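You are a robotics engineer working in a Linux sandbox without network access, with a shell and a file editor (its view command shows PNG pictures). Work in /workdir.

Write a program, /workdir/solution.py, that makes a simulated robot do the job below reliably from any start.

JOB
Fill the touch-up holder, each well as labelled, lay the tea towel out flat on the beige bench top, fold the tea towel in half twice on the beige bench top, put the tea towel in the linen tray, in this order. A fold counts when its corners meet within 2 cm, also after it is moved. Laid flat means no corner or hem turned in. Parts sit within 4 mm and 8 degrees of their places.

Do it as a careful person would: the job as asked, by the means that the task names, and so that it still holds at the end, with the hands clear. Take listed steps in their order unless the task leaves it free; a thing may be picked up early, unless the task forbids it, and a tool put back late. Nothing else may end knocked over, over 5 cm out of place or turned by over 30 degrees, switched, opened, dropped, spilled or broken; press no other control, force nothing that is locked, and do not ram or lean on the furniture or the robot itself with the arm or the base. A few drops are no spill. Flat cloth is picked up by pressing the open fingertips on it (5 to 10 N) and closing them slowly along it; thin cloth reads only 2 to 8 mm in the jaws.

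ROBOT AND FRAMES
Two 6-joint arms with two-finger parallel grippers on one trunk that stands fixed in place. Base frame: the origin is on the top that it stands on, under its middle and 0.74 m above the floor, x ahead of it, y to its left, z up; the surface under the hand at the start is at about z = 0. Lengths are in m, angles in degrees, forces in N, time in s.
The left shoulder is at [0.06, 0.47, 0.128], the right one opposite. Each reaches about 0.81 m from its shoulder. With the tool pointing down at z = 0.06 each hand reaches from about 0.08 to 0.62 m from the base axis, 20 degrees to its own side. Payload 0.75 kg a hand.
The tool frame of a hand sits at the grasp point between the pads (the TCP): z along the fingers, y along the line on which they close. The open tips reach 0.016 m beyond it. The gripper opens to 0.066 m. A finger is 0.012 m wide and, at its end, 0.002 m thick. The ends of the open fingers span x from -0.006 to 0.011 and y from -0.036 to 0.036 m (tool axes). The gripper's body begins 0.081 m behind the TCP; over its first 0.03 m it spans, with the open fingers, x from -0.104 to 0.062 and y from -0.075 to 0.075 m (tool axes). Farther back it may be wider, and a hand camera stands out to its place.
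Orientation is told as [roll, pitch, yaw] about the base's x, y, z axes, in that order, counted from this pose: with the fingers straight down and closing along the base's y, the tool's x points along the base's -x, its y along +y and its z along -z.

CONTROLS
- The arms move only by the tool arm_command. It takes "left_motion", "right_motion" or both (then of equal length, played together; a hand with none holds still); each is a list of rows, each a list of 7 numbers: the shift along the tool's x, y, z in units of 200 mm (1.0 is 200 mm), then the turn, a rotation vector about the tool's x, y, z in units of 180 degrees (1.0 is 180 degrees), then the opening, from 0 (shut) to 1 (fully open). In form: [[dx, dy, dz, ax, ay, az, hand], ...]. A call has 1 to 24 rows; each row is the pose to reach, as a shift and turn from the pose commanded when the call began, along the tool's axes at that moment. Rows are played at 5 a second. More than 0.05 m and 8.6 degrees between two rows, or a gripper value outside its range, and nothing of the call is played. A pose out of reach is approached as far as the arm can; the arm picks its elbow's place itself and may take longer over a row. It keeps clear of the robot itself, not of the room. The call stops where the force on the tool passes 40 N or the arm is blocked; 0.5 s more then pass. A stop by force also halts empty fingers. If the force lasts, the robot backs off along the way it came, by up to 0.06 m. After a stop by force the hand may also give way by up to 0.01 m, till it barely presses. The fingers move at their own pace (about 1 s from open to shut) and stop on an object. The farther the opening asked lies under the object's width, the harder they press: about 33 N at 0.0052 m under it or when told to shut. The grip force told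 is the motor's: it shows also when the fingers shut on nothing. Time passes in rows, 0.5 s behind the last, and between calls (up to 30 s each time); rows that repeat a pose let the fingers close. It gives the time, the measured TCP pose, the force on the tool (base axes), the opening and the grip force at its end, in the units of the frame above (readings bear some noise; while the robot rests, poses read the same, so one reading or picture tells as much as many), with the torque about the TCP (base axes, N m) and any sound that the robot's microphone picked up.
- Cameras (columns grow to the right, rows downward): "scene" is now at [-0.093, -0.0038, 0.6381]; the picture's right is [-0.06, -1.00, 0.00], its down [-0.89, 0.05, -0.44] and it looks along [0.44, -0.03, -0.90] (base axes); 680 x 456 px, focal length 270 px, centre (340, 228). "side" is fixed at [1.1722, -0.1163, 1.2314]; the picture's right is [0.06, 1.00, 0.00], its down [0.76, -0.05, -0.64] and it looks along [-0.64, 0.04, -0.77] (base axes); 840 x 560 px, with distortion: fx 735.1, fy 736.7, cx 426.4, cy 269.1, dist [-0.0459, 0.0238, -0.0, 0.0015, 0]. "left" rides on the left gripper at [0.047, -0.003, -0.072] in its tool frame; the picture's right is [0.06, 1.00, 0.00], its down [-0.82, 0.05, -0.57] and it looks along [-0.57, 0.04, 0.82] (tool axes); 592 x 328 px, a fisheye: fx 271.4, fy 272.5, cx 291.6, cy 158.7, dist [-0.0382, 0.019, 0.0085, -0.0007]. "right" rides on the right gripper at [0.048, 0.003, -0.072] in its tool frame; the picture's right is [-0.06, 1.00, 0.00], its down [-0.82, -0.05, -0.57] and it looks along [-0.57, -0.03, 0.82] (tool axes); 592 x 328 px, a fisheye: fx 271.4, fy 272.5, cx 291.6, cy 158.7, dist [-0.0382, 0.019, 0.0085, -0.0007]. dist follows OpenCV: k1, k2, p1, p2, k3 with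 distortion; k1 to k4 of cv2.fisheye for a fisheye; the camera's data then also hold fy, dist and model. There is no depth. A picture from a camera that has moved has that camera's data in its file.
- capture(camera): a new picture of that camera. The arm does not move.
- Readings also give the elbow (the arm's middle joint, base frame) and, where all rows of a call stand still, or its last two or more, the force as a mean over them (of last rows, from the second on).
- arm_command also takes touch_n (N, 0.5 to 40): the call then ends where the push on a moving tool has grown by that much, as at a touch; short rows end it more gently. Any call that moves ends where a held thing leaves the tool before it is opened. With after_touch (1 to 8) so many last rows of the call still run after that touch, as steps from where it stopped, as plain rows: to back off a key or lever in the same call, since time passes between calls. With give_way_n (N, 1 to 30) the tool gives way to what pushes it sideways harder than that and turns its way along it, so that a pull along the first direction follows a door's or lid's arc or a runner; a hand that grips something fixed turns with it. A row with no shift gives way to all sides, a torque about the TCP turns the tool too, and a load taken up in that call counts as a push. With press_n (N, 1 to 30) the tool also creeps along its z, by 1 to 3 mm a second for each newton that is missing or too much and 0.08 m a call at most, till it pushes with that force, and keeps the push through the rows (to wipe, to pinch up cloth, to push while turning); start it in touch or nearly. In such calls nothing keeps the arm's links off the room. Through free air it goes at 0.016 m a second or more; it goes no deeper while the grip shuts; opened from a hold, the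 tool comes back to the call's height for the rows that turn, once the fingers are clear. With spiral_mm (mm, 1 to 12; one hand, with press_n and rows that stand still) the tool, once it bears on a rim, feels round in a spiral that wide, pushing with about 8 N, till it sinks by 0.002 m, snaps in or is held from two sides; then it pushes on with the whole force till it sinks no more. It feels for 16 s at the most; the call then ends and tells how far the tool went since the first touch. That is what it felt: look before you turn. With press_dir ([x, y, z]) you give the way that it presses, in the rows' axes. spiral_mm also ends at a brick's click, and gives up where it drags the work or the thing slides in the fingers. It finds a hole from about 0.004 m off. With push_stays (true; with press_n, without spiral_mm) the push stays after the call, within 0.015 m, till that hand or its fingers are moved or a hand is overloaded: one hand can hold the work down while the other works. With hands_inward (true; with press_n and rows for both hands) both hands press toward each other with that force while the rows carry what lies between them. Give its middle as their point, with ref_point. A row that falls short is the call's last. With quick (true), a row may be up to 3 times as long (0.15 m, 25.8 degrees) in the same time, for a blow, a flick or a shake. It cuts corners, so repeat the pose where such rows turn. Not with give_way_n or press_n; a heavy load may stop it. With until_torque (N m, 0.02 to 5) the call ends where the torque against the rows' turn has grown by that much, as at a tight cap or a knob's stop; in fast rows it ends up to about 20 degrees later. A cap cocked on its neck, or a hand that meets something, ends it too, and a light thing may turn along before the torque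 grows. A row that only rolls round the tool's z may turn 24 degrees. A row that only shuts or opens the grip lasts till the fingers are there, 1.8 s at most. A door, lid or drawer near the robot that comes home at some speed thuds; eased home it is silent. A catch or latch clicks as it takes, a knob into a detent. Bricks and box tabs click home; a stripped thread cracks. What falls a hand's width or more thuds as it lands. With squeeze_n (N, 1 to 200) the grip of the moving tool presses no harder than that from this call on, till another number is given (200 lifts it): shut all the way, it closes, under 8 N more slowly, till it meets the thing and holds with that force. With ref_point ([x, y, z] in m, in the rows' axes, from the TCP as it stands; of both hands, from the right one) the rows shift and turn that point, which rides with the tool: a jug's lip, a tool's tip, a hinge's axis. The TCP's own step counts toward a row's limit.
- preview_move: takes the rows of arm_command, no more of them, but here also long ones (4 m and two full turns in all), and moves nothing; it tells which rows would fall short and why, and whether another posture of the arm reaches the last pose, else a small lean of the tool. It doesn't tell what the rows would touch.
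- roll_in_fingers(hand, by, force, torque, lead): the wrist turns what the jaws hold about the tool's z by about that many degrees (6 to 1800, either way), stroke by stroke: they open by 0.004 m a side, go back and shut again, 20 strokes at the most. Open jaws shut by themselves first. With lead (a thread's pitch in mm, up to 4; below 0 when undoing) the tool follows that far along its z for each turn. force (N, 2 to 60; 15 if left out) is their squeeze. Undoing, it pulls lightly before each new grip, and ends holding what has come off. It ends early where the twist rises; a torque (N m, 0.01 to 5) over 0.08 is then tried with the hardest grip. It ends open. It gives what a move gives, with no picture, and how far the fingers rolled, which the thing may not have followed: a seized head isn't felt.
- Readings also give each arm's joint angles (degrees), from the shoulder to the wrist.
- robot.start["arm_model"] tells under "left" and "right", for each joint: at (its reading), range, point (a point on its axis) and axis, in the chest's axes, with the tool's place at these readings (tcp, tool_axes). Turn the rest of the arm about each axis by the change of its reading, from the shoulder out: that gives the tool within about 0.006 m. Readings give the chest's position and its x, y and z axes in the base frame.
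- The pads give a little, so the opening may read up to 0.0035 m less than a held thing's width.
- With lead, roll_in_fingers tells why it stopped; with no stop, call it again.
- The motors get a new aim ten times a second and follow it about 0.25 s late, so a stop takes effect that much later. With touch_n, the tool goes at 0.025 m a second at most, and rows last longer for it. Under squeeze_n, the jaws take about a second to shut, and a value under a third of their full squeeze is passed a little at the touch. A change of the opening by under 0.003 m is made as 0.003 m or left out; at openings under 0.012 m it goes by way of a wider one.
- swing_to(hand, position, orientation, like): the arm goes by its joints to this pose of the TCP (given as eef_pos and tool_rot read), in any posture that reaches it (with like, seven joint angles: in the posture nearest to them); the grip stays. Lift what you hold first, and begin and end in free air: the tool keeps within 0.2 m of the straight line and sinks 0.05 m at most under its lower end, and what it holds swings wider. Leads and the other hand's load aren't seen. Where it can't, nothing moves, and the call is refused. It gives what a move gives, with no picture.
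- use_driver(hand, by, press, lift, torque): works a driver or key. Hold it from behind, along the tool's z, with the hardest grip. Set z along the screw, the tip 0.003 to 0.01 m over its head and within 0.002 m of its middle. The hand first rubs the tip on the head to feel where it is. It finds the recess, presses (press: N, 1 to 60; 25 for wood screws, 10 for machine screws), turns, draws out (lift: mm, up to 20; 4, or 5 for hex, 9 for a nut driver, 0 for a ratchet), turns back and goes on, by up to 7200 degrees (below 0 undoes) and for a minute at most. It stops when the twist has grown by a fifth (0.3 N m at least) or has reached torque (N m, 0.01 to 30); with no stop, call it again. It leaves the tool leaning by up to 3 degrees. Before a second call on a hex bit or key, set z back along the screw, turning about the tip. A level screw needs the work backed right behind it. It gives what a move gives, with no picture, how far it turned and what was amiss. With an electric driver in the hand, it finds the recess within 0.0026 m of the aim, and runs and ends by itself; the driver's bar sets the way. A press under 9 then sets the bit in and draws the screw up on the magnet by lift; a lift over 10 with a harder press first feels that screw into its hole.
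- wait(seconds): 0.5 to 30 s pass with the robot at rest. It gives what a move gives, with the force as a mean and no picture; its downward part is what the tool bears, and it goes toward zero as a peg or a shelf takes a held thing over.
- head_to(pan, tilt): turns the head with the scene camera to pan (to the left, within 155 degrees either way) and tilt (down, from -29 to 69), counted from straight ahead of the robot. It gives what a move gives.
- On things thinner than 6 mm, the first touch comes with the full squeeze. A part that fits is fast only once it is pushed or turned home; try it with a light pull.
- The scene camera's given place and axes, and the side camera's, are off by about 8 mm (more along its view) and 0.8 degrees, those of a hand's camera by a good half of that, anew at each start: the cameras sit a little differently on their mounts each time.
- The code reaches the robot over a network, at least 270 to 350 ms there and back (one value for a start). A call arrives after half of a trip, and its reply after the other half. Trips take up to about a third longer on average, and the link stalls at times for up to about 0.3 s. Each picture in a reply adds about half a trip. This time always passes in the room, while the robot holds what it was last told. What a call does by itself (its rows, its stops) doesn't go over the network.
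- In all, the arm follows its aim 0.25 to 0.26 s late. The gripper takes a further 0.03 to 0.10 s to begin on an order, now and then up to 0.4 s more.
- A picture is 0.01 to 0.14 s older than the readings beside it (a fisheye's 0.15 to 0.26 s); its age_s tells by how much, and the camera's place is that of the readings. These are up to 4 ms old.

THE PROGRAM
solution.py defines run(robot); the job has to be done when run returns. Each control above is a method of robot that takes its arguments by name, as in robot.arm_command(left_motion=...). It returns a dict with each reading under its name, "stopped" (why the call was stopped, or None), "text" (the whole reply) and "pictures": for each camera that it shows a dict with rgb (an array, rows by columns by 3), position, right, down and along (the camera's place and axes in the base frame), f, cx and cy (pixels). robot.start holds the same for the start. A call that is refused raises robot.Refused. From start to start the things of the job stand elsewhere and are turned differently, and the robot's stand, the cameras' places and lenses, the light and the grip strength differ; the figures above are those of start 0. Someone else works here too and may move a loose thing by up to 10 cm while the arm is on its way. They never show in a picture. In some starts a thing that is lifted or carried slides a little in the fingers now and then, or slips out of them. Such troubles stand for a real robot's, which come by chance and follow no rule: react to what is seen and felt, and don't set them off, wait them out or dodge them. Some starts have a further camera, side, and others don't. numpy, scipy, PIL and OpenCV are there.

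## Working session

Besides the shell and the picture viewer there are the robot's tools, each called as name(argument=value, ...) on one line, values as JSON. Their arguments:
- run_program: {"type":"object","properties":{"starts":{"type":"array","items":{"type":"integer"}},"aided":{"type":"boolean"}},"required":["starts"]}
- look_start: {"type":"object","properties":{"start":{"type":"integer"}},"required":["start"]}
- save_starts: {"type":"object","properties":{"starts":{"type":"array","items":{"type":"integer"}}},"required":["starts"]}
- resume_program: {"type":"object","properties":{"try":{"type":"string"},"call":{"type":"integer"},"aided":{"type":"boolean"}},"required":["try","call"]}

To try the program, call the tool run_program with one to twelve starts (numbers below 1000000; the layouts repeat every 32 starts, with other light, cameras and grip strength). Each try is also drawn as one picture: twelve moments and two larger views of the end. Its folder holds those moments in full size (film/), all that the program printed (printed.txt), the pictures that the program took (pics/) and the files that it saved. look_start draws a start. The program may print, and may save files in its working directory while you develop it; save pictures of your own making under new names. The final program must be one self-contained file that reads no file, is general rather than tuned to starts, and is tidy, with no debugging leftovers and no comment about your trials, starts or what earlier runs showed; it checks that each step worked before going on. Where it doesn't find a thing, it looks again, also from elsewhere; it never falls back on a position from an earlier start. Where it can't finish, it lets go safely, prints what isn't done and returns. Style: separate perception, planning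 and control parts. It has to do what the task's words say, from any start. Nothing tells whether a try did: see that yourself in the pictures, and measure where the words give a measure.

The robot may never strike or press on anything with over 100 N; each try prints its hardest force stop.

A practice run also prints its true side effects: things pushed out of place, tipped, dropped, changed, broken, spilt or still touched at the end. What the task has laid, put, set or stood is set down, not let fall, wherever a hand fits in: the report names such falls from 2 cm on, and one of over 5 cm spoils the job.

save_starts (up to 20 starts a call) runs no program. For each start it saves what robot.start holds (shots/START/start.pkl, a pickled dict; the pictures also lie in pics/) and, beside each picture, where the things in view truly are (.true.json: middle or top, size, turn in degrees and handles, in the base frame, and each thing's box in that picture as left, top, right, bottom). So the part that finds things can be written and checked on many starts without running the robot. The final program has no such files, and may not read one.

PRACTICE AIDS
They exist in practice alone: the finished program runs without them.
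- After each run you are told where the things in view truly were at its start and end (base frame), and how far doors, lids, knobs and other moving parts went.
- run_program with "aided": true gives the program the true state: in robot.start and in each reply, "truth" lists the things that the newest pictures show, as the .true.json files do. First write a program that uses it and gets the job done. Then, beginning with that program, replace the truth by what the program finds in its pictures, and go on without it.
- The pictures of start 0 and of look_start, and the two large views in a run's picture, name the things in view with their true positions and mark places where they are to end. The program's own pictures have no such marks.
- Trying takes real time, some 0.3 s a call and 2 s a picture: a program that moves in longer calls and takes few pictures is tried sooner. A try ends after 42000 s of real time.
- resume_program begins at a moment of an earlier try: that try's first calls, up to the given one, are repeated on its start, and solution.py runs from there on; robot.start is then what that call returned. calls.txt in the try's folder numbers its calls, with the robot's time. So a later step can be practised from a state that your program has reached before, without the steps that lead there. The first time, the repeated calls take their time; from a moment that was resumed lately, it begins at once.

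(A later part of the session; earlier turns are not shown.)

```bash
cd /workdir; sed -n 300,560p src/52_towel.py
```

```text
    def __init__(self, rig, hands, watch):
        self.rig, self.hands, self.watch = rig, hands, watch
        self.rumpled = False

    def plan(self, fold, *ends):
        return plan_fold([arm.kinematics for arm in self.rig.arms], self.hands.room, fold, np.array(ends))

    def smooth_hem(self, hem):
        """Draws a long hem taut between two fingertips, which takes the creases out of its corners."""
        routes = [plan_stroke(arm.kinematics, self.hands.room, tip, unit(tip.p - other.p))
                  for arm, tip, other in zip(self.rig.arms, (hem.left, hem.right), (hem.right, hem.left))]
        if all(routes):
            self.hands.slide(dict(zip(self.rig.arms, routes)), 4)
        tell('smoothed')  # dev

    def press_astride(self, arm, goal, inward, offset, tolerance):
        """Presses the open fingers down at a pose, and anew till their middle is by an offset left of the white line."""
        aside, pose, last_miss = at(left_of(inward), 0.0), goal, 0.0
        for allowed in tolerance * np.array([1.0, 1.0, 1.1, 1.4, 1.8, np.inf]):
            self.hands.touch(arm, pose)
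            self.hands.level(arm, FOLD_PRESS)
            beside, astray = self.watch.beside_line(arm, inward), arm.tip - tip_of(goal)
            miss = astray @ aside if beside is None else beside - offset
            log('  ASTRIDE', arm.side, beside and round(beside * 1000, 1), 'want %.1f' % (offset * 1000), 'by joints', (astray @ np.column_stack([aside, at(inward, 0)]) * 1000).round(1))  # dev
            if abs(miss) < allowed:
                return
            gain = 0.9 + 0.4 * np.sign(miss * last_miss)
            pose, last_miss = moved(pose, -gain * miss * aside - 0.5 * (astray[:2] @ inward) * at(inward, 0.0)), miss
            self.hands.rise([arm], HOVER)

    def pinch_line(self, fold, plan):
        """Pinches both ends of a fold's line together, so that the halves slide up to it squarely."""
        hands, arms, inwards = self.hands, self.rig.arms, unit(plan.ends[::-1] - plan.ends)
        for arm, pose in zip(arms, plan.pinches):
            hands.go_to(arm, moved(pose, HOVER * UP), fold.gap)
        line = [self.watch.line_at(*each) for each in zip(arms, plan.ends, inwards)]
        offset = np.clip((plan.ends - line).mean(axis=0) @ left_of(inwards[0]), -fold.off_line, fold.off_line)
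        log('  CENTRE beside line %.1f' % ((plan.ends - line).mean(axis=0) @ left_of(inwards[0]) * 1000), 'gap', fold.gap)  # dev
        for arm, pose, end, inward, side in zip(arms, plan.pinches, plan.ends, inwards, (1, -1)):
            place = self.watch.line_at(arm, end, inward) + side * offset * left_of(inward)
            self.press_astride(arm, moved(pose, at(place - end, 0.0)), inward, side * offset, fold.tolerance)
        hands.shut(arms, FOLD_PRESS, fold.lead)
        log('  SHUT', [arm.gap for arm in arms]); side_shot(self.rig, 'pinched')  # dev
        if any(arm.gap < least_gap for arm, least_gap in zip(arms, fold.least_gaps)):
            self.rig.grip(arms, fold.gap, rows=12, press_n=FOLD_PRESS)
            hands.rise(arms, 0.05)
            self.rumpled = True
            raise Trouble("the fold's line was not pinched through all layers")
        pinched = {arm: arm.pose for arm in arms}
        for arm in arms * (fold is SECOND_FOLD): v = self.watch.view_here(arm); dump('shut', dict(view=view_state(v), colour=v.colour.astype(np.float16), tip=arm.tip, truth=corners()))  # dev
        hands.rise(arms, HOVER)
        return pinched

    def fold(self, fold, plan):
        hands, arms = self.hands, self.rig.arms
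        pinched = self.pinch_line(fold, plan)
        middle = np.mean([tip_of(pose)[:2] for pose in pinched.values()], axis=0)
        base = Pose(at(middle, plan.base.p[2]), plan.base.R)
        holds = {arm: relative(base, pose) for arm, pose in pinched.items()}
        if DEV.get('steps'):  # dev
            for frame in plan.lift[1:-1:2]: hands.carry({arm: [compose(frame, hold)] for arm, hold in holds.items()}, 0.1); side_shot(self.rig, 'lift'); log('    ', [a.tip for a in arms])  # dev
            plan = plan._replace(lift=plan.lift[-1:])  # dev
        hands.carry({arm: [compose(frame, hold) for frame in plan.lift] for arm, hold in holds.items()}, 0.1, rest=3)
        hands.pull_taut(0.003, length(plan.ends[0] - plan.ends[1]) + 0.01)
        side_shot(self.rig, 'fold_hang'); log('   tips', [a.tip for a in arms], 'from left tip', (length(corners() - arms[0].tip) * 1000).round())  # dev
        holds = {arm: relative(plan.lift[-1], arm.aim) for arm in arms}
        hands.lay({arm: [compose(frame, hold) for frame in plan.lay] for arm, hold in holds.items()})
        side_shot(self.rig, 'fold_down')  # dev
        for arm in arms:
            hands.slip_off(arm, 0.03 * at(unit((arm.tip - self.rig.other(arm).tip)[:2]), 0.0))

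    def turn_strip(self, slab):
        """Slides the once-folded towel to where the second fold is made, and draws it to its full length."""
        now, goal = slab.facing(LEFTWARD - FORWARD).pose(), place_for_second_fold(self.hands.room)
        contacts = {self.rig.left: np.array([0.15, 0.03]), self.rig.right: np.array([-0.16, -0.03])}
        stretch = 0.02 + max(STRIP_SIZE[0] - slab.size[0], 0.0) / 0.31
        self.hands.slide({arm: plan_slide(arm.kinematics, now, goal, contact, stretch)
                          for arm, contact in contacts.items()}, 2)
        self.rumpled = False

    def inspect_strip(self, rough):
        """The once-folded towel's outline if its halves lie on each other, or else None."""
        cloth = self.watch.from_above(self.rig.left, rough, 0.28, 0.005)
        if cloth.area < 0.02:
            return None
        slab = cloth.slab().facing(FORWARD)
        show('strip', draw_cloth(cloth, slab=slab, marks=corners())); tell('strip'); log('  size', (slab.size * 1000).round(), 'shortfall %.0f' % (slab.shortfall * 1000), 'turn %.1f' % np.degrees(wrap(heading(slab.along), np.pi)), slab.centre)  # dev
        if DEV.get('lenient'): return slab  # dev
        return slab if (np.abs(slab.size - STRIP_SIZE) < 0.012).all() else None

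    def inspect_packet(self, rough, z):
        """The twice-folded towel's outline if its layers lie on each other, or else None."""
        cloth = self.watch.from_above(self.rig.right, rough, 0.30, z + 0.008)
        if cloth.area < 0.01:
            return None
        slab = cloth.slab().facing(FORWARD)
        show('packet', draw_cloth(cloth, slab=slab, marks=corners())); tell('packet'); log('  size', (slab.size * 1000).round(), 'shortfall %.0f' % (slab.shortfall * 1000), 'turn %.1f' % np.degrees(heading(slab.along)), slab.centre)  # dev
        if DEV.get('lenient'): return slab  # dev
        return slab if (np.abs(slab.size - PACKET_SIZE) < 0.02).all() else None

    def put_in_tray(self, slab):
        """Scoops the packet up by its fold and lays it in the tray, or first slides it to where that can be done."""
        hands, arm = self.hands, self.rig.right
        outward = -slab.along
        scoop = plan_scoop(arm.kinematics, hands.room, slab.place(-1, 0) + 0.005 * left_of(slab.along), outward)
        if scoop is None:
            goal = flat_pose((0.27 + PACKET_SIZE[0] / 2, hands.room.lane - 0.06), heading(slab.along))
            hands.slide({arm: plan_slide(arm.kinematics, slab.pose(), goal, np.zeros(2))}, 3)
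            return
        self.watch.measure_tray(arm)
        hands.scoop(arm, scoop)
        log('  scooped', arm.gap)  # dev
        if arm.gap < 0.003:
            hands.slip_off(arm)
            raise Trouble("the folded towel was not taken by all its layers")
        hold = hands.hand(arm)._replace(pose=arm.pose)
        hands.carry({arm: in_steps([arm.aim] + plan_carry(hold, hands.room.tray, outward)[0])}, 0.1, rest=3)
        side_shot(self.rig, 'carry')  # dev
        self.watch.note_tray(self.rig.overview(bare_bench=False))
        _, beyond, lay = plan_carry(hold, hands.room.tray, outward)
        hands.carry({arm: in_steps([arm.aim, beyond])}, 0.12, rest=4)
        hands.lay({arm: lay})
        side_shot(self.rig, 'in_tray')  # dev
        hands.slip_off(arm)


# ======================================================================================
# The job as a whole
# ======================================================================================

TOWEL_STEPS = ["laying the towel flat and folding it", "folding the towel again", "putting the towel in the tray"]


class TowelJob:
    """Looks how far the towel has got, takes the next step, and starts over if the folds are spoilt."""

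    STEPS = 30

    def __init__(self, rig, stock):
        self.rig, self.hands = rig, ClothHands(rig)
        self.watch = Watch(rig, stock, self.hands)
        self.spreading = Spreading(rig, self.hands, self.watch)
        self.folding = Folding(rig, self.hands, self.watch)
        self.folds = 0

    def run(self):
        for _ in range(self.STEPS):
            if DEV['t'] > DEV.get('cap', 1e9) + 300 * self.folds: raise Trouble('cap')  # dev
            try:
                done = self.step(self.watch.survey())
                self.hands.park(*self.rig.arms)
                if done:
                    return
            except Trouble as trouble:
                log('TROUBLE', trouble); side_shot(self.rig, 'trouble')  # dev
                self.withdraw()
        raise Trouble("no tries are left")

    def undone(self):
        return TOWEL_STEPS[self.folds:]

    def withdraw(self):
        """Lets go of the towel and takes the hands to the sides."""
        if self.hands.room:
            with contextlib.suppress(Trouble):
                self.hands.give_up_hold()
            with contextlib.suppress(Trouble):
                self.hands.park(*self.rig.arms)

    def step(self, cloth):
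        """Takes one step; true if the job is found done."""
        slab = cloth.slab()
        show('survey', draw_cloth(cloth, cloth.tips(), slab)); tell('STEP folds %d' % self.folds); log('  head size', (slab.size * 1000).round(), 'shortfall %.0f' % (slab.shortfall * 1000), 'area %.3f' % cloth.area, slab.centre, 'lane %.3f' % self.hands.room.lane)  # dev
        if (np.abs(slab.size - [TOWEL_SIZE, STRIP_SIZE, PACKET_SIZE][self.folds]) > 0.035).any():
            self.folds = 0
            self.spreading.advance(cloth, long_hems(cloth))
        elif self.folds == 0:
            self.fold_if_flat(cloth, slab)
        elif self.folds == 1:
            self.fold_again(slab)
        else:
            return self.stow(slab)
        return False

    def fold_if_flat(self, cloth, rough):
        if rough.shortfall > 0.045 or abs(rough.along[1]) < 0.9:
            return self.spreading.advance(cloth, long_hems(cloth))
        near_left, near_right, far_right, far_left = tips = self.watch.corners_of(rough.facing(LEFTWARD))
        tell('inspect')  # dev
        if lies_flat(tips) and length(far_left.p - far_right.p) < length(near_left.p - near_right.p) + 0.008:
            self.folding.smooth_hem(hem_between(far_left, far_right, rough.centre))
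            near_left, near_right, far_right, far_left = tips = self.watch.corners_of(rough.facing(LEFTWARD))
            tell('inspect')  # dev
        ends = (near_left.p + far_left.p) / 2, (near_right.p + far_right.p) / 2
        plan = self.folding.plan(FIRST_FOLD, *ends) if lies_flat(tips) else None
        if plan is None:
            self.hands.park(*self.rig.arms)
            hems = hem_between(near_left, near_right, rough.centre), hem_between(far_left, far_right, rough.centre)
            self.spreading.advance(cloth, [hem for hem in hems if max(hem.left.angle, hem.right.angle) < np.pi])
        else:
            self.folding.fold(FIRST_FOLD, plan)
            self.folds = 1

    def fold_again(self, rough):
        if abs(rough.along[0]) < 0.97 or self.folding.rumpled:
            return self.folding.turn_strip(rough)
        slab = self.folding.inspect_strip(rough)
        plan = slab and self.folding.plan(SECOND_FOLD, slab.place(0, 1), slab.place(0, -1))
        if slab is None:
            self.folds = 0
        elif plan is None:
            self.folding.turn_strip(slab)
        else:
            self.folding.fold(SECOND_FOLD, plan)
            self.folds = 2

    def stow(self, rough):
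        in_tray = self.hands.room.in_tray(rough.centre)
        slab = self.folding.inspect_packet(rough, TRAY_FLOOR * in_tray)
        if slab is None or (in_tray and not self.hands.room.in_tray(slab.corners()).all()):
            self.folds = 0
        elif in_tray:
            return True
        else:
            self.folding.put_in_tray(slab)
        return False


def run(robot):
    rig, stage = Rig(robot), None
    try:
        stage = Filling(rig, *set_up(rig))
        dump('cal', dict(arms=[(a.kinematics.joint_errors, tuple(a.mount)) for a in rig.arms], head_mount=tuple(rig.head_mount), holder=tuple(stage.stock.holder), bench=stage.stock.bench))  # dev
        stage.run()
        log('FILLED')  # dev
        stage = TowelJob(rig, stage.stock)
        stage.run()
        log('DONE'); side_shot(rig, 'end')  # dev
        print("Done: the holder is filled, and the towel lies folded twice in the tray.")
    except Trouble as trouble:
        if stage:
            stage.withdraw()
        undone = stage.undone() if stage else ["filling the holder"] + TOWEL_STEPS
        print(f"Stopped, as {trouble}. Not done: {', '.join(undone)}.")
```

```bash
cd /workdir; cat src/51_fill.py
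```

```text
# ======================================================================================
# The job: filling the holder
# ======================================================================================

class Stock:
    """What is known of where the holder and the containers are."""

    def __init__(self, arms, holder, bench):
        self.arms, self.holder, self.bench = arms, holder, bench
        self.loose, self.seated, self.astray = {}, set(), set()

    def missing(self):
        return [kind for kind in KINDS if kind not in self.seated and kind not in self.loose]

    def seat(self, kind):
        return seat_in(self.holder, kind)

    def obstacles(self, without=None):
        containers = {**self.loose, **{kind: self.seat(kind) for kind in self.seated}}
        containers.pop(without, None)
        return Obstacles(self.arms, self.holder, containers)

    def on_holder(self, points):
        return (np.abs((points[..., :2] - self.holder.p[:2]) @ self.holder.R[:2, :2]) < HOLDER_HALF).all(axis=-1)

    def on_bench(self, points):
        xy = points[..., :2]
        off_robot = (length(xy) > 0.06) & (length(xy - self.arms[0].shoulder[:2]) > 0.10)
        return ~self.on_holder(xy) & off_robot & ((xy < self.bench) & (xy > [-0.09, -0.26])).all(axis=-1)

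    def hide_seated(self, view):
        block(view, [part for kind in self.seated for part in container_parts(kind, self.seat(kind))])

    def find(self, view, centre=np.zeros(2), reach=1.0):
        """The containers that a view shows within reach of a place; those gone astray may lie anywhere."""
        def within(area):
            return lambda points: area(points) & (length(points[..., :2] - centre[:2]) < reach)

        self.hide_seated(view)
        candidates = []
        for kind in set(KINDS) - self.seated:
            candidates += container_candidates(view, kind, within(self.on_bench), 0.0, kind in self.astray)
            if kind in self.astray:
                candidates += container_candidates(view, kind, within(self.on_holder), HOLDER_TOP, True)
        return best_candidates(candidates)

    def survey(self, view):
        """Starts afresh from a picture of the head camera."""
        seen = holder_in_overview(view, self.seated) or self.holder
        if length(seen.p - self.holder.p) > 0.003 or length(turn_between(seen.R, self.holder.R)) > 0.04:
            self.holder = seen
        found = self.find(view)
        for kind, (pose, score) in found.items(): log('survey', kind.name, pose.p, '%.2f' % score, 'stands' if stands(pose) else np.degrees(heading(pose.R[:, 2])))  # dev
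        self.loose = {kind: pose for kind, (pose, score) in found.items() if score > 0.35}

    def update_near(self, view, point):
        """Notes the containers that a hand camera shows near a point; returns their kinds."""
        noted = set()
        for kind, (pose, score) in self.find(view, point, 0.14).items():
            as_known = kind in self.loose and length(pose.p - self.loose[kind].p) < 0.015
            vacant = all(length(pose.p - other.p) > 0.025 for other in self.loose.values())
            if as_known or (vacant and score > 0.45):
                fit = refine_resting(view, kind, pose)
                log('  near', kind.name, fit.pose.p, '%.2f %.2f' % (score, fit.share), as_known, 'stands' if stands(pose) else np.degrees(heading(fit.pose.R[:, 2])))  # dev
                if fit.share > (0.4 if as_known else 0.55):
                    self.loose[kind] = fit.pose
                    noted.add(kind)
        return noted

    def track_holder(self, view):
        """Corrects the holder's pose from a hand camera's picture; false if it is not about where it was."""
        self.hide_seated(view)
        camera = camera_against_holder(view, self.holder, [0.002, 0.002, 0.0007, 0.003, 0.003, 0.008],
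                                       (5, 3, 2, 1.5), share=0.55)
        show_edges('holder', view)  # dev
        if camera is not None:
            R = view.pose.R @ camera.R.T
            self.holder = Pose(view.pose.p - R @ camera.p, R)
        return camera is not None


class Filling:
    """Puts the containers into their wells with the left hand."""

    SEARCH_SPOTS = np.array([(0.25, 0.45), (0.45, 0.52), (0.25, 0.28), (0.06, 0.26), (0.10, 0.10), (0.30, 0.08)])
    TRIES = 6

    def __init__(self, rig, holder, bench):
        self.rig, self.arm, self.kinematics = rig, rig.left, rig.left.kinematics
        self.stock = Stock([arm.kinematics for arm in rig.arms], holder, bench)
        self.kind = self.held = None

    def run(self):
        failures = dict.fromkeys(KINDS, 0)
        self.look_round()
        while any(failures[kind] < self.TRIES for kind in self.stock.loose):
            kind = self.next_kind(failures)
            try:
                self.handle(kind)
            except Trouble as trouble:
                log('TROUBLE', trouble, DEV.get('truth', {}).get(kind.name))  # dev
                failures[kind] += 1
                self.stock.astray.add(kind)
                self.empty_hand()
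                self.look_round()
        park(self.rig, self.arm)
        if len(self.stock.seated) < len(KINDS):
            raise Trouble("a container was not found or could not be set in its well")

    def undone(self):
        return [f"setting the {kind.name} in its well" for kind in KINDS if kind not in self.stock.seated] + TOWEL_STEPS

    def withdraw(self):
        """Sets down what the hand holds and takes it to the side."""
        with contextlib.suppress(Trouble):
            self.empty_hand()
            park(self.rig, self.arm)

    def handle(self, kind):
        """Takes a container to its well or, if it lies, to where it can stand."""
        self.look_at(kind)
        standing = stands(self.stock.loose[kind])
        self.take(kind)
        if standing:
            setting = self.carry_to_well()
            self.insert(setting.pose.R)
            self.let_go(setting.gap)
            self.check_seated(kind)
        else:
            self.set_aside()
            raise Trouble(f"the {kind.name} has to be taken anew")

    # Finding and choosing

    def look_round(self):
        """Surveys the bench with the head camera, and with the hand's camera while containers are missing."""
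        park(self.rig, self.arm)
        view = self.rig.overview()
        dump('survey', dict(view=view_state(view), holder=tuple(self.stock.holder), bench=self.stock.bench, truth=DEV.get('truth')))  # dev
        self.stock.survey(view)
        self.stock.astray.update(self.stock.missing())
        for spot in at(self.SEARCH_SPOTS, 0.0):
            if self.stock.missing():
                for pose in calibration_poses(self.kinematics, spot, 1):
                    self.cross_to(pose, gap=FULL_GAP)
                    self.stock.update_near(self.rig.look(self.arm), spot)

    def plan(self, kind):
        obstacles, container = self.stock.obstacles(without=kind), self.stock.loose[kind]
        if stands(container):
            return plan_grasp(self.kinematics, obstacles, kind, container, self.stock.seat(kind))
        return plan_righting(self.kinematics, obstacles, kind, container)

    def next_kind(self, failures):
        """The lowest container that the hand has room to take."""
        rooms = {}
        for kind in sorted(self.stock.loose, key=lambda kind: (failures[kind] // 2, kind.height)):
            if failures[kind] < self.TRIES:
                grasp = self.plan(kind)
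                room = grasp.clearance if grasp else -1.0
                if room > 0.007:
                    return kind
                rooms[kind] = room - 0.005 * failures[kind]
        return max(rooms, key=rooms.get)

    # Taking and leaving a container

    def cross_to(self, goal, **options):
        load = container_parts(self.kind, self.held) if self.kind else []
        points = np.vstack([hand_skin(round(max(self.arm.gap, options.get("gap", 0.0)), 3))] + load)
        route = plan_crossing(self.kinematics, self.stock.obstacles(), points, self.arm.pose, goal)
        if self.rig.move(self.arm, *route, rest=1, **options):
            raise Trouble("the arm was stopped on its way")
        self.rig.regain_command(self.arm)

    def look_at(self, kind):
        """Looks at the container from above, and again while it is not where it was thought to be."""
        for _ in range(3):
            grasp, before = self.plan(kind), self.stock.loose[kind]
            if grasp is None:
                raise Trouble(f"the {kind.name} is out of reach")
            self.cross_to(raised(grasp.pose, 0.16), gap=FULL_GAP)
            if kind not in self.stock.update_near(self.rig.look(self.arm), before.p):
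                break
            if length(self.stock.loose[kind].p - before.p) < 0.015:
                return
        raise Trouble(f"the {kind.name} is not where it was")

    def take(self, kind):
        rig, arm, known = self.rig, self.arm, self.stock.loose[kind]
        grasp = self.plan(kind)
        if grasp is None or grasp.clearance < -0.005:
            raise Trouble(f"there is no room to take the {kind.name}")
        log('TAKE', kind.name, grasp.pose.p, 'clearance %.3f' % grasp.clearance, np.degrees(turn_between(FINGERS_DOWN, grasp.pose.R)).round())  # dev
        top = np.vstack(container_parts(kind, known))[:, 2].max()
        over = raised(grasp.pose, top + TIP_LENGTH + 0.014)
        if length(turn_between(arm.aim.R, over.R)) > 0.5:
            self.cross_to(raised(over, 0.16))
        rig.move(arm, raised(over, max(arm.aim.p[2], over.p[2] + 0.025)), gap=grasp.gap)
        rig.move(arm, over, speed=0.1)
        view = rig.look(arm)
        container, score = search_near(view, coloured_like(view, kind), kind, known, 0.005, 0.001)
        container, share, _ = refine_resting(view, kind, container)
        log('  over', (container.p - known.p) * 1000, '%.2f %.2f' % (score, share)); show_edges('over', view)  # dev
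        if score < 0.25:
            raise Trouble(f"the {kind.name} is not where it was")
        goal = compose(container, relative(known, grasp.pose))
        rig.home_in(arm, raised(goal, over.p[2] - 0.008), speed=0.06)
        if not rig.home_in(arm, goal, touch_n=9) and arm.pose.p[2] > goal.p[2] + 0.003:
            rig.home_in(arm, goal, touch_n=9)
        log('  at grasp', (arm.pose.p - goal.p) * 1000)  # dev
        if arm.pose.p[2] > goal.p[2] + 0.008:
            raise Trouble(f"the fingers met something on the way to the {kind.name}")
        rig.grip([arm], 0.0, squeeze_n=200)
        held = relative(arm.pose, container)
        self.check_grip(kind)
        self.kind, self.held = kind, Pose(held.p * [1, 0, 1], held.R)
        del self.stock.loose[kind]
        rig.shift(arm, 0.045 * UP, speed=0.12, rest=1)
        self.look_in_hand()

    def check_grip(self, kind):
        if not -0.005 < self.arm.gap - 2 * kind.radius < 0.003:
            self.kind = None
            raise Trouble(f"the {kind.name} is not in the fingers")

    def look_in_hand(self):
        """Notes how the container now sits in the fingers; returns the picture."""
        view = self.rig.look(self.arm)
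        self.check_grip(self.kind)
        self.held = find_held(view, self.kind, self.arm.pose, self.held) or self.held
        block(view, container_parts(self.kind, compose(self.arm.pose, self.held)))
        return view

    def let_go(self, gap):
        self.rig.grip([self.arm], gap)
        self.kind = None
        self.rig.shift(self.arm, 0.085 * UP, speed=0.1, rest=1)

    def set_aside(self):
        """Leaves the held container on a free part of the bench."""
        setting = plan_setting_aside(self.kinematics, self.stock.obstacles(), self.kind, self.held)
        if setting is None:
            raise Trouble(f"there is no place for the {self.kind.name}")
        goal = setting.pose
        self.cross_to(raised(goal, goal.p[2] + 0.07))
        self.rig.move(self.arm, raised(goal, goal.p[2] + 0.03), speed=0.1)
        self.rig.home_in(self.arm, raised(goal, goal.p[2] - 0.015), touch_n=4)
        self.let_go(setting.gap)

    def empty_hand(self):
        if self.kind is not None and self.arm.gap > 0.01:
            self.set_aside()
        elif self.arm.told_gap == 0:
            self.let_go(min(self.arm.gap + 0.012, FULL_GAP))
        self.kind = None

    # Setting a container into its well

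    def carry_to_well(self):
        """Brings the container over its well; returns the plan for setting it."""
        stock, kind = self.stock, self.kind
        for _ in range(3):
            setting = plan_setting(self.kinematics, stock.obstacles(), kind, self.held, stock.seat(kind).p)
            if setting is None:
                raise Trouble(f"the well of the {kind.name} is out of reach")
            self.cross_to(raised(setting.pose, setting.pose.p[2] + 0.07))
            if stock.track_holder(self.look_in_hand()):
                return setting
            park(self.rig, self.arm)
            stock.survey(self.rig.overview())
            stock.loose.pop(kind, None)
        raise Trouble("the holder is not where it was")

    def hover(self, R, height, shift=0.0):
        """The tool pose that holds the container over its well, its bottom at a height over the holder."""
        return tool_for(self.held, placed(self.stock.holder, at(WELLS[self.kind], HOLDER_TOP + height)) + shift, R)

    def offset(self):
        """Where the container's bottom is from the middle of its well's mouth."""
        return compose(self.arm.pose, self.held).p - placed(self.stock.holder, at(WELLS[self.kind], HOLDER_TOP))

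    def line_up(self, R):
        """Brings the bottom to just over the well, always by the same approach so that the joints trail alike."""
        aside = 0.006 * at(left_of(direction(self.kinematics.azimuth(self.arm.pose.p))), 0.0)
        shift, height = np.zeros(3), 0.012
        for attempt in range(5):
            self.rig.move(self.arm, self.hover(R, 0.05, shift + aside), self.hover(R, 0.025, shift),
                          self.hover(R, height, shift), speed=0.08, rest=1)
            if attempt == 0 and not self.stock.track_holder(self.look_in_hand()):
                raise Trouble("the holder is not where it was")
            offset = self.offset()
            log('  line', (offset * 1000).round(1))  # dev
            if length(offset[:2]) < 0.0008 + 0.0002 * attempt:
                break
            shift, height = shift - 0.7 / (1 + 0.4 * attempt) * (offset - height * UP), 0.007

    def insert(self, R):
        rig, arm = self.rig, self.arm
        depth = HOLDER_TOP - WELL_FLOOR
        for attempt in range(4):
            self.line_up(R)
            rig.shift(arm, -(self.offset()[2] + depth + 0.006) * UP, touch_n=7)
            log('  down', (self.offset() * 1000).round(1), arm.force)  # dev
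            if attempt and self.offset()[2] > -0.0015:
                rig.grip([arm], 0.0, rows=2, press_n=6, spiral_mm=2, press_dir=arm.down)
                log('  spiral', (self.offset() * 1000).round(1), arm.force)  # dev
            for _ in range(2):
                if 0.005 - depth < self.offset()[2] < -0.0015:
                    rig.home_in(arm, self.hover(R, -depth - 0.006), touch_n=12)
                    log('  on down', (self.offset() * 1000).round(1), arm.force)  # dev
            self.check_grip(self.kind)
            if self.offset()[2] < 0.009 - depth:
                return
            rig.shift(arm, 0.06 * UP, speed=0.08)
            rig.regain_command(arm)
        raise Trouble(f"the {self.kind.name} does not go into its well")

    def check_seated(self, kind):
        """Looks whether the container fits the floor of its well better than the holder's top."""
        view, seat = self.rig.look(self.arm), self.stock.seat(kind)
        fit = coloured_like(view, kind)
        inside, on_top = (search_near(view, fit, kind, raised(seat, z), 0.004, 0.001)[1] for z in (seat.p[2], HOLDER_TOP))
        log('  seated %.2f %.2f' % (inside, on_top))  # dev
        if inside < max(0.25, 0.8 * on_top):
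            raise Trouble(f"the {kind.name} is not in its well")
        self.stock.seated.add(kind)
```

```bash
cd /workdir; cat src/30_plan.py; cat exp/cap.py; ls runs | tail -15; ls dev
```

```text
# ======================================================================================
# Planning: where to look from, and how to take and set the containers
# ======================================================================================

SAFE_HEIGHT = 0.17
CAMERA_PLACE = np.array([0.0475, 0.0, -0.072])
CLEAR_SIGHT = unit([-0.35, 0.0, 0.94])


def parking_pose(kinematics):
    return Pose(np.array([0.31, kinematics.shoulder[1] * 1.03, 0.25]), pointing_down(0.0))


def looking_at(point, R, distance):
    """The tool pose from which the hand camera sees a point ahead of the fingertips."""
    return Pose(point - R @ (CAMERA_PLACE + distance * CLEAR_SIGHT), R)


def calibration_poses(kinematics, point, count):
    """Tool poses in varied postures from which a point is seen from above, as near as the arm can get."""
    def good(pose):
        sight = unit(placed(pose, CAMERA_PLACE) - point)
        return pose.p[2] > SAFE_HEIGHT and sight[2] > 0.56 and kinematics.margin(pose) > 0.05

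    toward = kinematics.azimuth(point)
    poses = []
    for yaw, lean, aside in np.radians([(0, 0, 0), (60, 0, 0), (25, 25, 70), (0, -22, 0), (-25, 25, -70), (-60, 0, 0),
                                        (0, 33, 0), (-50, 38, 0), (-85, 48, 0), (-20, 35, -20), (20, 35, 15),
                                        (50, 38, 0), (85, 48, 0), (0, 28, 0)]):
        R = pointing_down(toward + yaw, lean, toward + aside)
        poses += itertools.islice(filter(good, (looking_at(point, R, far) for far in np.arange(0.24, 0.55, 0.01))), 1)
    return poses[:count]


def arc(kinematics, start, goal, pieces=6, roll_delay=1.0):
    """Poses from start to goal along which the joints and the height change evenly; the roll may lag or lead."""
    first, last = kinematics.inverse(start), kinematics.inverse(goal)
    powers = np.array([1, 1, 1, 1, 1, roll_delay])
    return [raised(kinematics.forward(first + t ** powers * (last - first)), start.p[2] + t * (goal.p[2] - start.p[2]))
            for t in np.linspace(0, 1, pieces + 1)[1:-1]] + [goal]


def raised(pose, z):
    return Pose(at(pose.p, z), pose.R)


def skin(corners, spacing=0.008):
    """Points on the faces of a box-like solid with these eight corners."""
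    grid = corners.reshape(2, 2, 2, 3)
    shares = [np.linspace(0, 1, int(length(np.diff(grid, axis=axis)).max() / spacing) + 2) for axis in range(3)]
    mesh = box(*shares)
    mesh = mesh[((mesh == 0) | (mesh == 1)).any(axis=1)]
    u, v, w = (np.stack([1 - share, share], axis=1) for share in mesh.T)
    return np.einsum("ni,nj,nk,ijkd->nd", u, v, w, grid)


@functools.lru_cache(maxsize=64)
def hand_skin(gap):
    return np.vstack([skin(part, 0.007) for part in finger_parts(gap)] + [skin(part, 0.014) for part in hand_parts()])


class Obstacles:
    """Upright columns and the holder, which a hand has to keep clear of."""

    def __init__(self, arms, holder, containers):
        self.holder = holder
        columns = [(0.0, 0.0, POST_RADIUS, 1.0), (0.0, 0.0, 0.06, 0.06)]
        for kinematics in arms:
            columns += [(*kinematics.shoulder[:2], *size) for size in ((FOOT_RADIUS, 0.09), (0.06, 0.18))]
        for kind, pose in containers.items():
            if stands(pose):
                columns += [(*pose.p[:2], radius, pose.p[2] + z + 0.002) for radius, z in profile(kind)[3::2]]
            else:
                along = placed(pose, np.linspace(0.1, 0.9, 5)[:, None] * kind.height * UP)
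                columns += [(x, y, kind.radius + 0.003, z + kind.radius) for x, y, z in along]
        self.columns = np.array(columns)

    def clearance(self, points):
        """The least distance of the points from any obstacle; below zero where they are inside one."""
        def distance(aside, above):
            return np.hypot(np.maximum(aside, 0), np.maximum(above, 0)) + np.minimum(np.maximum(aside, above), 0)

        columns = self.columns[length(self.columns[:, :2] - points[:, :2].mean(axis=0)) < 0.32]
        gaps = distance(length(points[:, None, :2] - columns[:, :2]) - columns[:, 2], points[:, 2:] - columns[:, 3])
        local = (points - self.holder.p) @ self.holder.R
        from_holder = distance((np.abs(local[:, :2]) - HOLDER_HALF).max(axis=1), local[:, 2] - HOLDER_TOP + 0.008)
        return min(gaps.min(initial=1.0), from_holder.min())


Grasp = namedtuple("Grasp", "pose gap clearance cost")
PAD_MIDDLE = np.array([0.003, 0.0, 0.0])
ENOUGH_CLEARANCE = 0.012
YAWS = np.radians(np.arange(-160, 161, 10))


def grip_height(kind):
    """As low as the well allows for a short container, and on the body for a bottle."""
    return max(0.047, kind.height - (0.042 if kind.bottle else 0.020))


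def best_hand_pose(kinematics, obstacles, options, gap):
    """Of poses with their costs, the reachable one that leaves the hand the most room for its cost."""
    points = hand_skin(gap)
    best = None
    for pose, cost in sorted(options, key=lambda option: option[1]):
        if best and cost >= best.cost:
            break
        if min(kinematics.margin(pose), kinematics.margin(raised(pose, SAFE_HEIGHT + 0.015))) > 0.03:
            clearance = min(obstacles.clearance(placed(pose, points)), 4 * placed(pose, points)[:, 2].min())
            cost += max(ENOUGH_CLEARANCE - clearance, 0.0)
            if best is None or cost < best.cost:
                best = Grasp(pose, gap, clearance, cost)
    return best


def tool_for(held, bottom, R):
    """The tool pose near orientation R that holds the container upright with its bottom at a point."""
    axis = R @ held.R[:, 2]
    upright = turn(unit(np.cross(axis, UP)) * np.arccos(np.clip(axis[2], -1, 1))) @ R
    return Pose(bottom - upright @ held.p, upright)


def plan_setting(kinematics, obstacles, kind, held, bottom):
    """How to stand a held container at a point and let go of it."""
    azimuth = kinematics.azimuth(bottom)
    options = [(tool_for(held, bottom, pointing_down(azimuth + yaw)), 0.002 * abs(yaw)) for yaw in YAWS]
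    return best_hand_pose(kinematics, obstacles, options, 2 * kind.radius + 0.009)


def plan_grasp(kinematics, obstacles, kind, container, seat):
    """How to take a standing container from above, with a lean that also suits its seat."""
    point = placed(container, grip_height(kind) * UP)
    azimuth = kinematics.azimuth(point)
    options = []
    for lean in np.radians([0, 10, -10, 20, -20]):
        poses = [Pose(point - R @ PAD_MIDDLE, R) for R in (pointing_down(azimuth + yaw, lean) for yaw in YAWS)]
        setting = plan_setting(kinematics, obstacles, kind, relative(poses[0], container), seat.p)
        if setting is not None:
            cost = 0.012 * abs(lean) + setting.cost
            options += [(pose, cost + 0.001 * abs(yaw)) for pose, yaw in zip(poses, YAWS)]
    return best_hand_pose(kinematics, obstacles, options, min(FULL_GAP, 2 * kind.radius + 0.016))


def free_spot(kinematics, obstacles):
    """A place on the bench, handy for the arm, with room round it."""
    spots = Chart((0.22, 0.14), (0.34, 0.46), 0.02).places.reshape(-1, 2)
    room = [min(obstacles.clearance(at([spot], 0.01)), 0.09) for spot in spots]
    return at(spots[np.argmax(room - 0.1 * np.abs(length(spots - kinematics.shoulder[:2]) - 0.3))], 0.0)


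def plan_righting(kinematics, obstacles, kind, container):
    """How to take a lying container: leaning, so that it can be stood up, or else from straight above."""
    point = placed(container, min(grip_height(kind), kind.height - 0.016) * UP)
    toward_bottom, spot = heading(-container.R[:, 2]), free_spot(kinematics, obstacles)
    gap = min(FULL_GAP, 2 * kind.radius + 0.016)
    options = []
    for lean, flip in itertools.product(np.radians([0, 30, 40, 50]), (0.0, np.pi)):
        R = pointing_down(toward_bottom + flip, lean, toward_bottom)
        pose = Pose(point - R @ PAD_MIDDLE, R)
        lowest = placed(pose, hand_skin(gap))[:, 2].min() - (point[2] - kind.radius)
        pose = raised(pose, pose.p[2] + max(0.004 - lowest, 0.0))
        setting = plan_setting(kinematics, obstacles, kind, relative(pose, container), spot)
        if lean == 0:
            options.append((pose, 0.015))
        elif setting is not None and setting.clearance > 0.008 and pose.p[2] < point[2] + 0.01:
            options.append((pose, setting.cost))
    return best_hand_pose(kinematics, obstacles, options, gap)


def plan_setting_aside(kinematics, obstacles, kind, held):
    """How to leave a held container on the bench: standing, or else lying with its cap toward the arm."""
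    spot = free_spot(kinematics, obstacles)
    if abs(held.R[2, 2]) > 0.3:
        return plan_setting(kinematics, obstacles, kind, held, spot)
    lying = lying_pose(kind, at(spot, kind.radius), kinematics.azimuth(spot) + np.pi)
    tool = compose(lying, relative(held, flat_pose((0.0, 0.0))))
    rolls = (turn(lying.R[:, 2] * angle) for angle in np.radians(np.arange(0, 360, 5)))
    tool = min((Pose(lying.p + R @ (tool.p - lying.p), R @ tool.R) for R in rolls), key=lambda pose: pose.R[2, 2])
    return best_hand_pose(kinematics, obstacles, [(tool, 0.0)], 2 * kind.radius + 0.012)


def plan_crossing(kinematics, obstacles, points, start, goal):
    """A route up from start and across to above goal, as low as the points of the hand and its load allow."""
    def route_at(z, roll_delay):
        top = raised(start, max(z, start.p[2]))
        return [top] + arc(kinematics, top, raised(goal, z), 24, roll_delay)

    def room(route):
        return min(0.022, *(obstacles.clearance(placed(pose, points)) for pose in route))

    highest = max(0.22, goal.p[2])
    roll_delay = max((1.0, 4.0, 0.25), key=lambda delay: room(route_at(highest, delay)))
    best = room(route_at(highest, roll_delay))
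    routes = (route_at(z, roll_delay) for z in np.append(np.arange(goal.p[2], highest, 0.01), highest))
    return next(route for route in routes if room(route) > best - 0.002)[::2]
DEV.update(cap=1150, lenient=True)
_run=run
def run(robot):
    global SECOND_FOLD
    SECOND_FOLD=SECOND_FOLD._replace(gap=[0.046,0.054][int(abs(robot.start['left_eef_pos'][0])*10000)%2])
    try: _run(robot)
    except Exception:
        import traceback; log('CRASH',traceback.format_exc()); raise
079_start3
080_start3
081_start3
082_start32
082_start33
082_start34
082_start36
082_start37
082_start38
082_start39
082_start40
082_start41
082_start43
082_start52
082_start54
L.sh
__pycache__
base.py
both.sh
cam.py
ed.py
harness.py
lg.sh
mc.py
mh.py
mm.py
mr.py
ms.py
mv.py
sm.py
sn.py
sol.py
t10.py
t11.py
t12.py
t13.py
t14.py
t15.py
t16.py
t17.py
t18.py
t19.py
t20.py
t21.py
t22.py
t23.py
t30.py
t31.py
t32.py
t40.py
t41.py
t42.py
t43.py
t44.py
t45.py
t50.py
t51.py
t52.py
t53.py
t60.py
t7.py
t70.py
t71.py
t72.py
t73.py
t74.py
t8.py
t9.py
t_init.py
t_tips.py
t_tray.py
tl.py
util.py
```

```bash
cd /workdir; cut -c1-260 runs/082_start41/log.txt | grep -n -v 'cal\|edges' | sed -n 1,90p; ls runs/082_start41 | head -50
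```

```text
1:[5 6] holder search [0.486 0.282 0.   ] 0.0 0.5342311859130859
2:[5 6]   holder fit [ 3.3  4.7 -4.8] [-0.39  0.64 -0.5 ] fits 385 of 444 hold 163.7
3:[9 13] sighting left [0.4501 0.2944 0.179 ] [-15.  -6.   0.] 0.7355026006698608
4:[9 13]   holder fit [ 0.3 -1.   0.9] [-0.2  -1.77 -0.43] fits 378 of 410 hold 154.5
6:[11 16] sighting left [0.4562 0.2603 0.1791] [-3.  0.  0.] 0.774304211139679
7:[11 16]   holder fit [-0.7 -0.3  0. ] [-0.   -0.21  0.02] fits 370 of 401 hold 154.3
9:[13 19] sighting left [0.3962 0.2277 0.1596] [ 0. -0.  0.] 0.7051601409912109
10:[13 19]   holder fit [-0.6 -0.8 -0.9] [0.69 0.82 0.35] fits 441 of 451 hold 174.0
12:[15 22] sighting left [0.4602 0.3823 0.1684] [-0.  3.  0.] 0.7023066282272339
13:[15 22]   holder fit [0.4 2.3 0.8] [-0.27 -0.51  0.03] fits 388 of 417 hold 147.7
15:[17 25] sighting left [0.4812 0.3168 0.1788] [0. 0. 0.] 0.7648753523826599
16:[17 25]   holder fit [-0.2 -0.3 -0.1] [-0.22 -0.06  0.07] fits 371 of 418 hold 154.2
18:[19 29] sighting left [0.3479 0.3426 0.1639] [-0.  0.  0.] 0.5518691539764404
19:[19 29]   holder fit [-0.3 -0.3 -0.3] [-0.09 -0.03  0.1 ] fits 396 of 439 hold 155.8
21:[21 32] sighting left [0.361  0.3826 0.1679] [0. 0. 0.] 0.5408239364624023
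22:[21 32]   holder fit [ 0.1 -0.4 -0.3] [-0.1  -0.1   0.07] fits 410 of 444 hold 161.7
24:[21 32] left joint errors [ 0.0077  0.182  -0.2104  0.6224 -1.543   3.3086] mount [ 0.0467  0.0018 -0.0689] holder [0.4816 0.272  0.    ] 0.2869786186146038
25:[26 42] sighting right [0.3827 0.0949 0.1946] [-12. -15.   0.] 0.5779454708099365
26:[26 42]   holder fit [ -3.8 -10.2   4.3] [3.25 3.11 2.64] fits 418 of 434 hold 155.2
28:[28 44] sighting right [0.348  0.139  0.1815] [0. 0. 0.] 0.535610020160675
29:[28 44]   holder fit [ 0.8 -0.8 -0.1] [ 0.02 -0.09 -0.24] fits 406 of 444 hold 167.0
31:[30 47] sighting right [0.3493 0.157  0.1361] [3. 0. 0.] 0.520094633102417
32:[30 47]   holder fit [ 1.8  0.1 -0.7] [-0.01  0.15  0.01] fits 377 of 409 hold 159.8
34:[32 51] sighting right [0.3056 0.1211 0.1991] [-3. -3.  0.] 0.4561972916126251
35:[32 51]   holder fit [-2.7 -2.9  1.3] [ 0.24 -0.13  0.08] fits 391 of 435 hold 155.4
37:[34 54] sighting right [0.433  0.0612 0.1953] [-0.  0.  0.] 0.6541562080383301
38:[34 54]   holder fit [-0.4  0.9  0.1] [0.1  0.38 0.08] fits 434 of 462 hold 157.8
40:[36 57] sighting right [0.4383 0.0878 0.1828] [-0.  0.  0.] 0.6748878955841064
41:[36 57]   holder fit [-0.   0.3 -0.2] [ 0.1   0.14 -0.07] fits 432 of 454 hold 158.2
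43:[38 60] sighting right [0.4512 0.099  0.1362] [-0.  0.  0.] 0.7027555704116821
44:[38 60]   holder fit [-0.2  0.1 -0.2] [ 0.05  0.13 -0.01] fits 437 of 455 hold 155.5
46:[38 60] right joint errors [-1.1587 -0.0167  0.1379  2.4503 -0.8862  3.342 ] mount [ 0.0459  0.0086 -0.0671] holder [0.4807 0.2702 0.    ] -0.03423309887100928
47:[41 67] holder search [0.486 0.282 0.   ] 0.0 0.5351813435554504
48:[41 67]   holder fit [ 3.4  4.7 -4.8] [-0.38  0.63 -0.5 ] fits 384 of 444 hold 163.7
49:[41 67]   holder fit [ 3.1  1.4 -3.6] [-0.48  0.76 -0.01] fits 383 of 444 hold 163.7
50:[43 69] holder search [0.48 0.27 0.  ] 0.0 0.5515678524971008
51:[43 69]   holder fit [-0.1  0.2 -0.7] [-0.08  0.08  0.04] fits 387 of 444 hold 163.7
52:[43 69] survey polish jar [0.0497 0.1627 0.    ] 0.89 stands
53:[43 69] survey cavity paint pot [0.4337 0.1116 0.    ] 0.77 stands
54:[43 69] survey brush tube [0.2615 0.205  0.    ] 0.76 stands
55:[43 69] survey thinner bottle [0.2273 0.4145 0.    ] 0.67 stands
56:[43 69] survey sanding paste pot [0.2288 0.3584 0.    ] 0.66 stands
57:[43 69] survey grease pot [0.1553 0.2242 0.    ] 0.65 stands
58:[43 69] survey primer pot [ 0.3013 -0.0165  0.    ] 0.61 stands
59:[43 69] survey cleaner bottle [0.0918 0.0714 0.    ] 0.57 stands
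60:[43 69] survey swab tube [0.0761 0.3382 0.    ] 0.53 stands
61:[45 75]   near polish jar [0.0543 0.1638 0.    ] 0.97 0.83 True stands
62:[45 75]   near grease pot [0.1595 0.2254 0.    ] 0.87 0.68 True stands
63:[45 75]   near cleaner bottle [0.0968 0.0737 0.    ] 0.76 0.87 True stands
64:[45 75] TAKE polish jar [0.0543 0.1608 0.047 ] clearance 0.023 [ -0.  -0. -91.]
65:[48 79]   over [-0.4123  0.2635  0.    ] 0.97 0.92
66:[50 82]   at grasp [0.5754 0.9022 0.1342]
67:[53 86]   held polish jar 0.67 36 [ 1.9  0.  46. ] moved [0.  0.2 0.5] [-0.   0.7 -0. ]
68:[55 90]   held polish jar 0.77 36 [ 2.2 -0.  45.7] moved [-0.1  0.4  0.3] [0.  0.2 0. ]
69:[55 90]   holder fit [0.3 0.1 0.1] [-0.04  0.    0.03] fits 168 of 182 hold 83.0
70:[57 93]   held polish jar 0.73 34 [ 2.5  0.1 45.3] moved [0.2 0.2 0.3] [-0.2  0.1 -0. ]
71:[57 93]   holder fit [-0.4 -0.1 -0.1] [ 0.02  0.03 -0.06] fits 188 of 202 hold 65.1
72:[57 93]   line [-0.6  0.7 11.1]
73:[58 96]   line [1.  0.9 7.1]
74:[59 99]   line [0.  1.1 6.1]
75:[60 101]    stopped: stopped in row 1 (left hand): the force on the tool changed by as much as was asked; the commanded pose now lies on the row's line, as far along as the tool got
76:[60 101]   down [ -0.3   0.1 -24.9] [ 0.6 -0.6  0.7]
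77:[63 104]   seated 0.87 0.62
78:[66 109]   near grease pot [0.1583 0.2249 0.    ] 0.82 0.78 True stands
79:[66 109]   near brush tube [0.2645 0.2055 0.    ] 0.66 0.81 True stands
80:[66 109] TAKE grease pot [0.1594 0.2221 0.0475] clearance 0.042 [ -6.  -9. -68.]
81:[69 113]   over [0.3495 0.6301 0.    ] 0.69 0.77
82:[71 116]   at grasp [ 0.6269 -0.9001 -0.3455]
83:[74 119]   held grease pot 0.87 29 [11.5  0.1 44.1] moved [0.  0.2 1. ] [ 0.1 -0.  -0. ]
84:[76 124]   held grease pot 0.87 29 [11.6  0.2 44.1] moved [ 0.1  0.1 -0. ] [-0.3  0.2  0. ]
85:[76 124]   holder fit [ 0.1 -0.4  0.1] [-0.   -0.03  0.05] fits 108 of 118 hold 36.7
86:[78 126]   held grease pot 0.89 30 [11.8  0.1 44.1] moved [-0.2  0.1 -0. ] [0.  0.3 0. ]
87:[78 126]   holder fit [ 0.1  0.  -0.2] [-0.03 -0.04  0.1 ] fits 115 of 124 hold 39.6
88:[78 126]   line [-0.6  2.1  9.8]
89:[79 129]   line [-0.2  0.6  5.7]
90:[80 132]    stopped: stopped in row 1 (left hand): the force on the tool changed by as much as was asked; the commanded pose now lies on the row's line, as far along as the tool got
91:[80 132]   down [ -0.4   0.5 -25.5] [-1.9  1.2  0.1]
92:[83 135]   seated 0.87 0.43
93:[86 140]   near sanding paste pot [0.2316 0.3563 0.    ] 0.88 0.82 True stands
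94:[86 140]   near thinner bottle [0.2302 0.4139 0.    ] 0.82 0.76 True stands
95:[86 140] TAKE sanding paste pot [0.2338 0.3542 0.047 ] clearance 0.015 [  0.   0. -44.]
96:[89 144]   over [-0.9867  0.7042  0.    ] 0.85 0.70
97:[91 147]   at grasp [-0.0249  0.0583 -0.2728]
98:[94 150]   held sanding paste pot 0.76 33 [ 2.2  0.4 44.2] moved [0.  0.5 1.1] [-0.2 -0.2 -0. ]
99:[96 154]   held sanding paste pot 0.86 34 [ 2.7  0.2 44. ] moved [-0.5  0.2  0.2] [-0.   0.6 -0. ]
100:[96 154]   holder fit [-0.2  0.6  0.3] [-0.03  0.02 -0.14] fits 147 of 163 hold 69.9
101:[98 156]   held sanding paste pot 0.84 34 [ 2.6  0.3 44. ] moved [ 0.2 -0.  -0. ] [-0.  -0.3  0. ]
102:[98 156]   holder fit [ 0.4 -0.2  0.2] [ 0.   -0.01  0.03] fits 129 of 139 hold 56.0
103:[98 156]   line [-0.5  1.6 10. ]
104:[99 160]   line [-0.6  0.2  6.1]
calls.txt
d0041_cal.pkl
d0043_survey.pkl
d0053_held.pkl
d0055_held.pkl
d0057_held.pkl
d0074_held.pkl
d0076_held.pkl
d0078_held.pkl
d0094_held.pkl
d0096_held.pkl
d0098_held.pkl
d0114_held.pkl
d0116_held.pkl
d0123_survey.pkl
d0136_held.pkl
d0138_held.pkl
d0140_held.pkl
d0156_held.pkl
d0158_held.pkl
d0160_held.pkl
d0176_held.pkl
d0178_held.pkl
d0180_held.pkl
d0196_held.pkl
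d0198_held.pkl
d0200_held.pkl
d0217_held.pkl
d0219_held.pkl
d0221_held.pkl
d0231_survey.pkl
d0235_survey.pkl
d0239_survey.pkl
d0243_survey.pkl
d0247_survey.pkl
film
film.png
log.txt
pics
printed.txt
solution.py
v0009_cal.jpg
v0011_cal.jpg
v0013_cal.jpg
v0015_cal.jpg
v0017_cal.jpg
v0019_cal.jpg
v0021_cal.jpg
v0026_cal.jpg
v0028_cal.jpg
```

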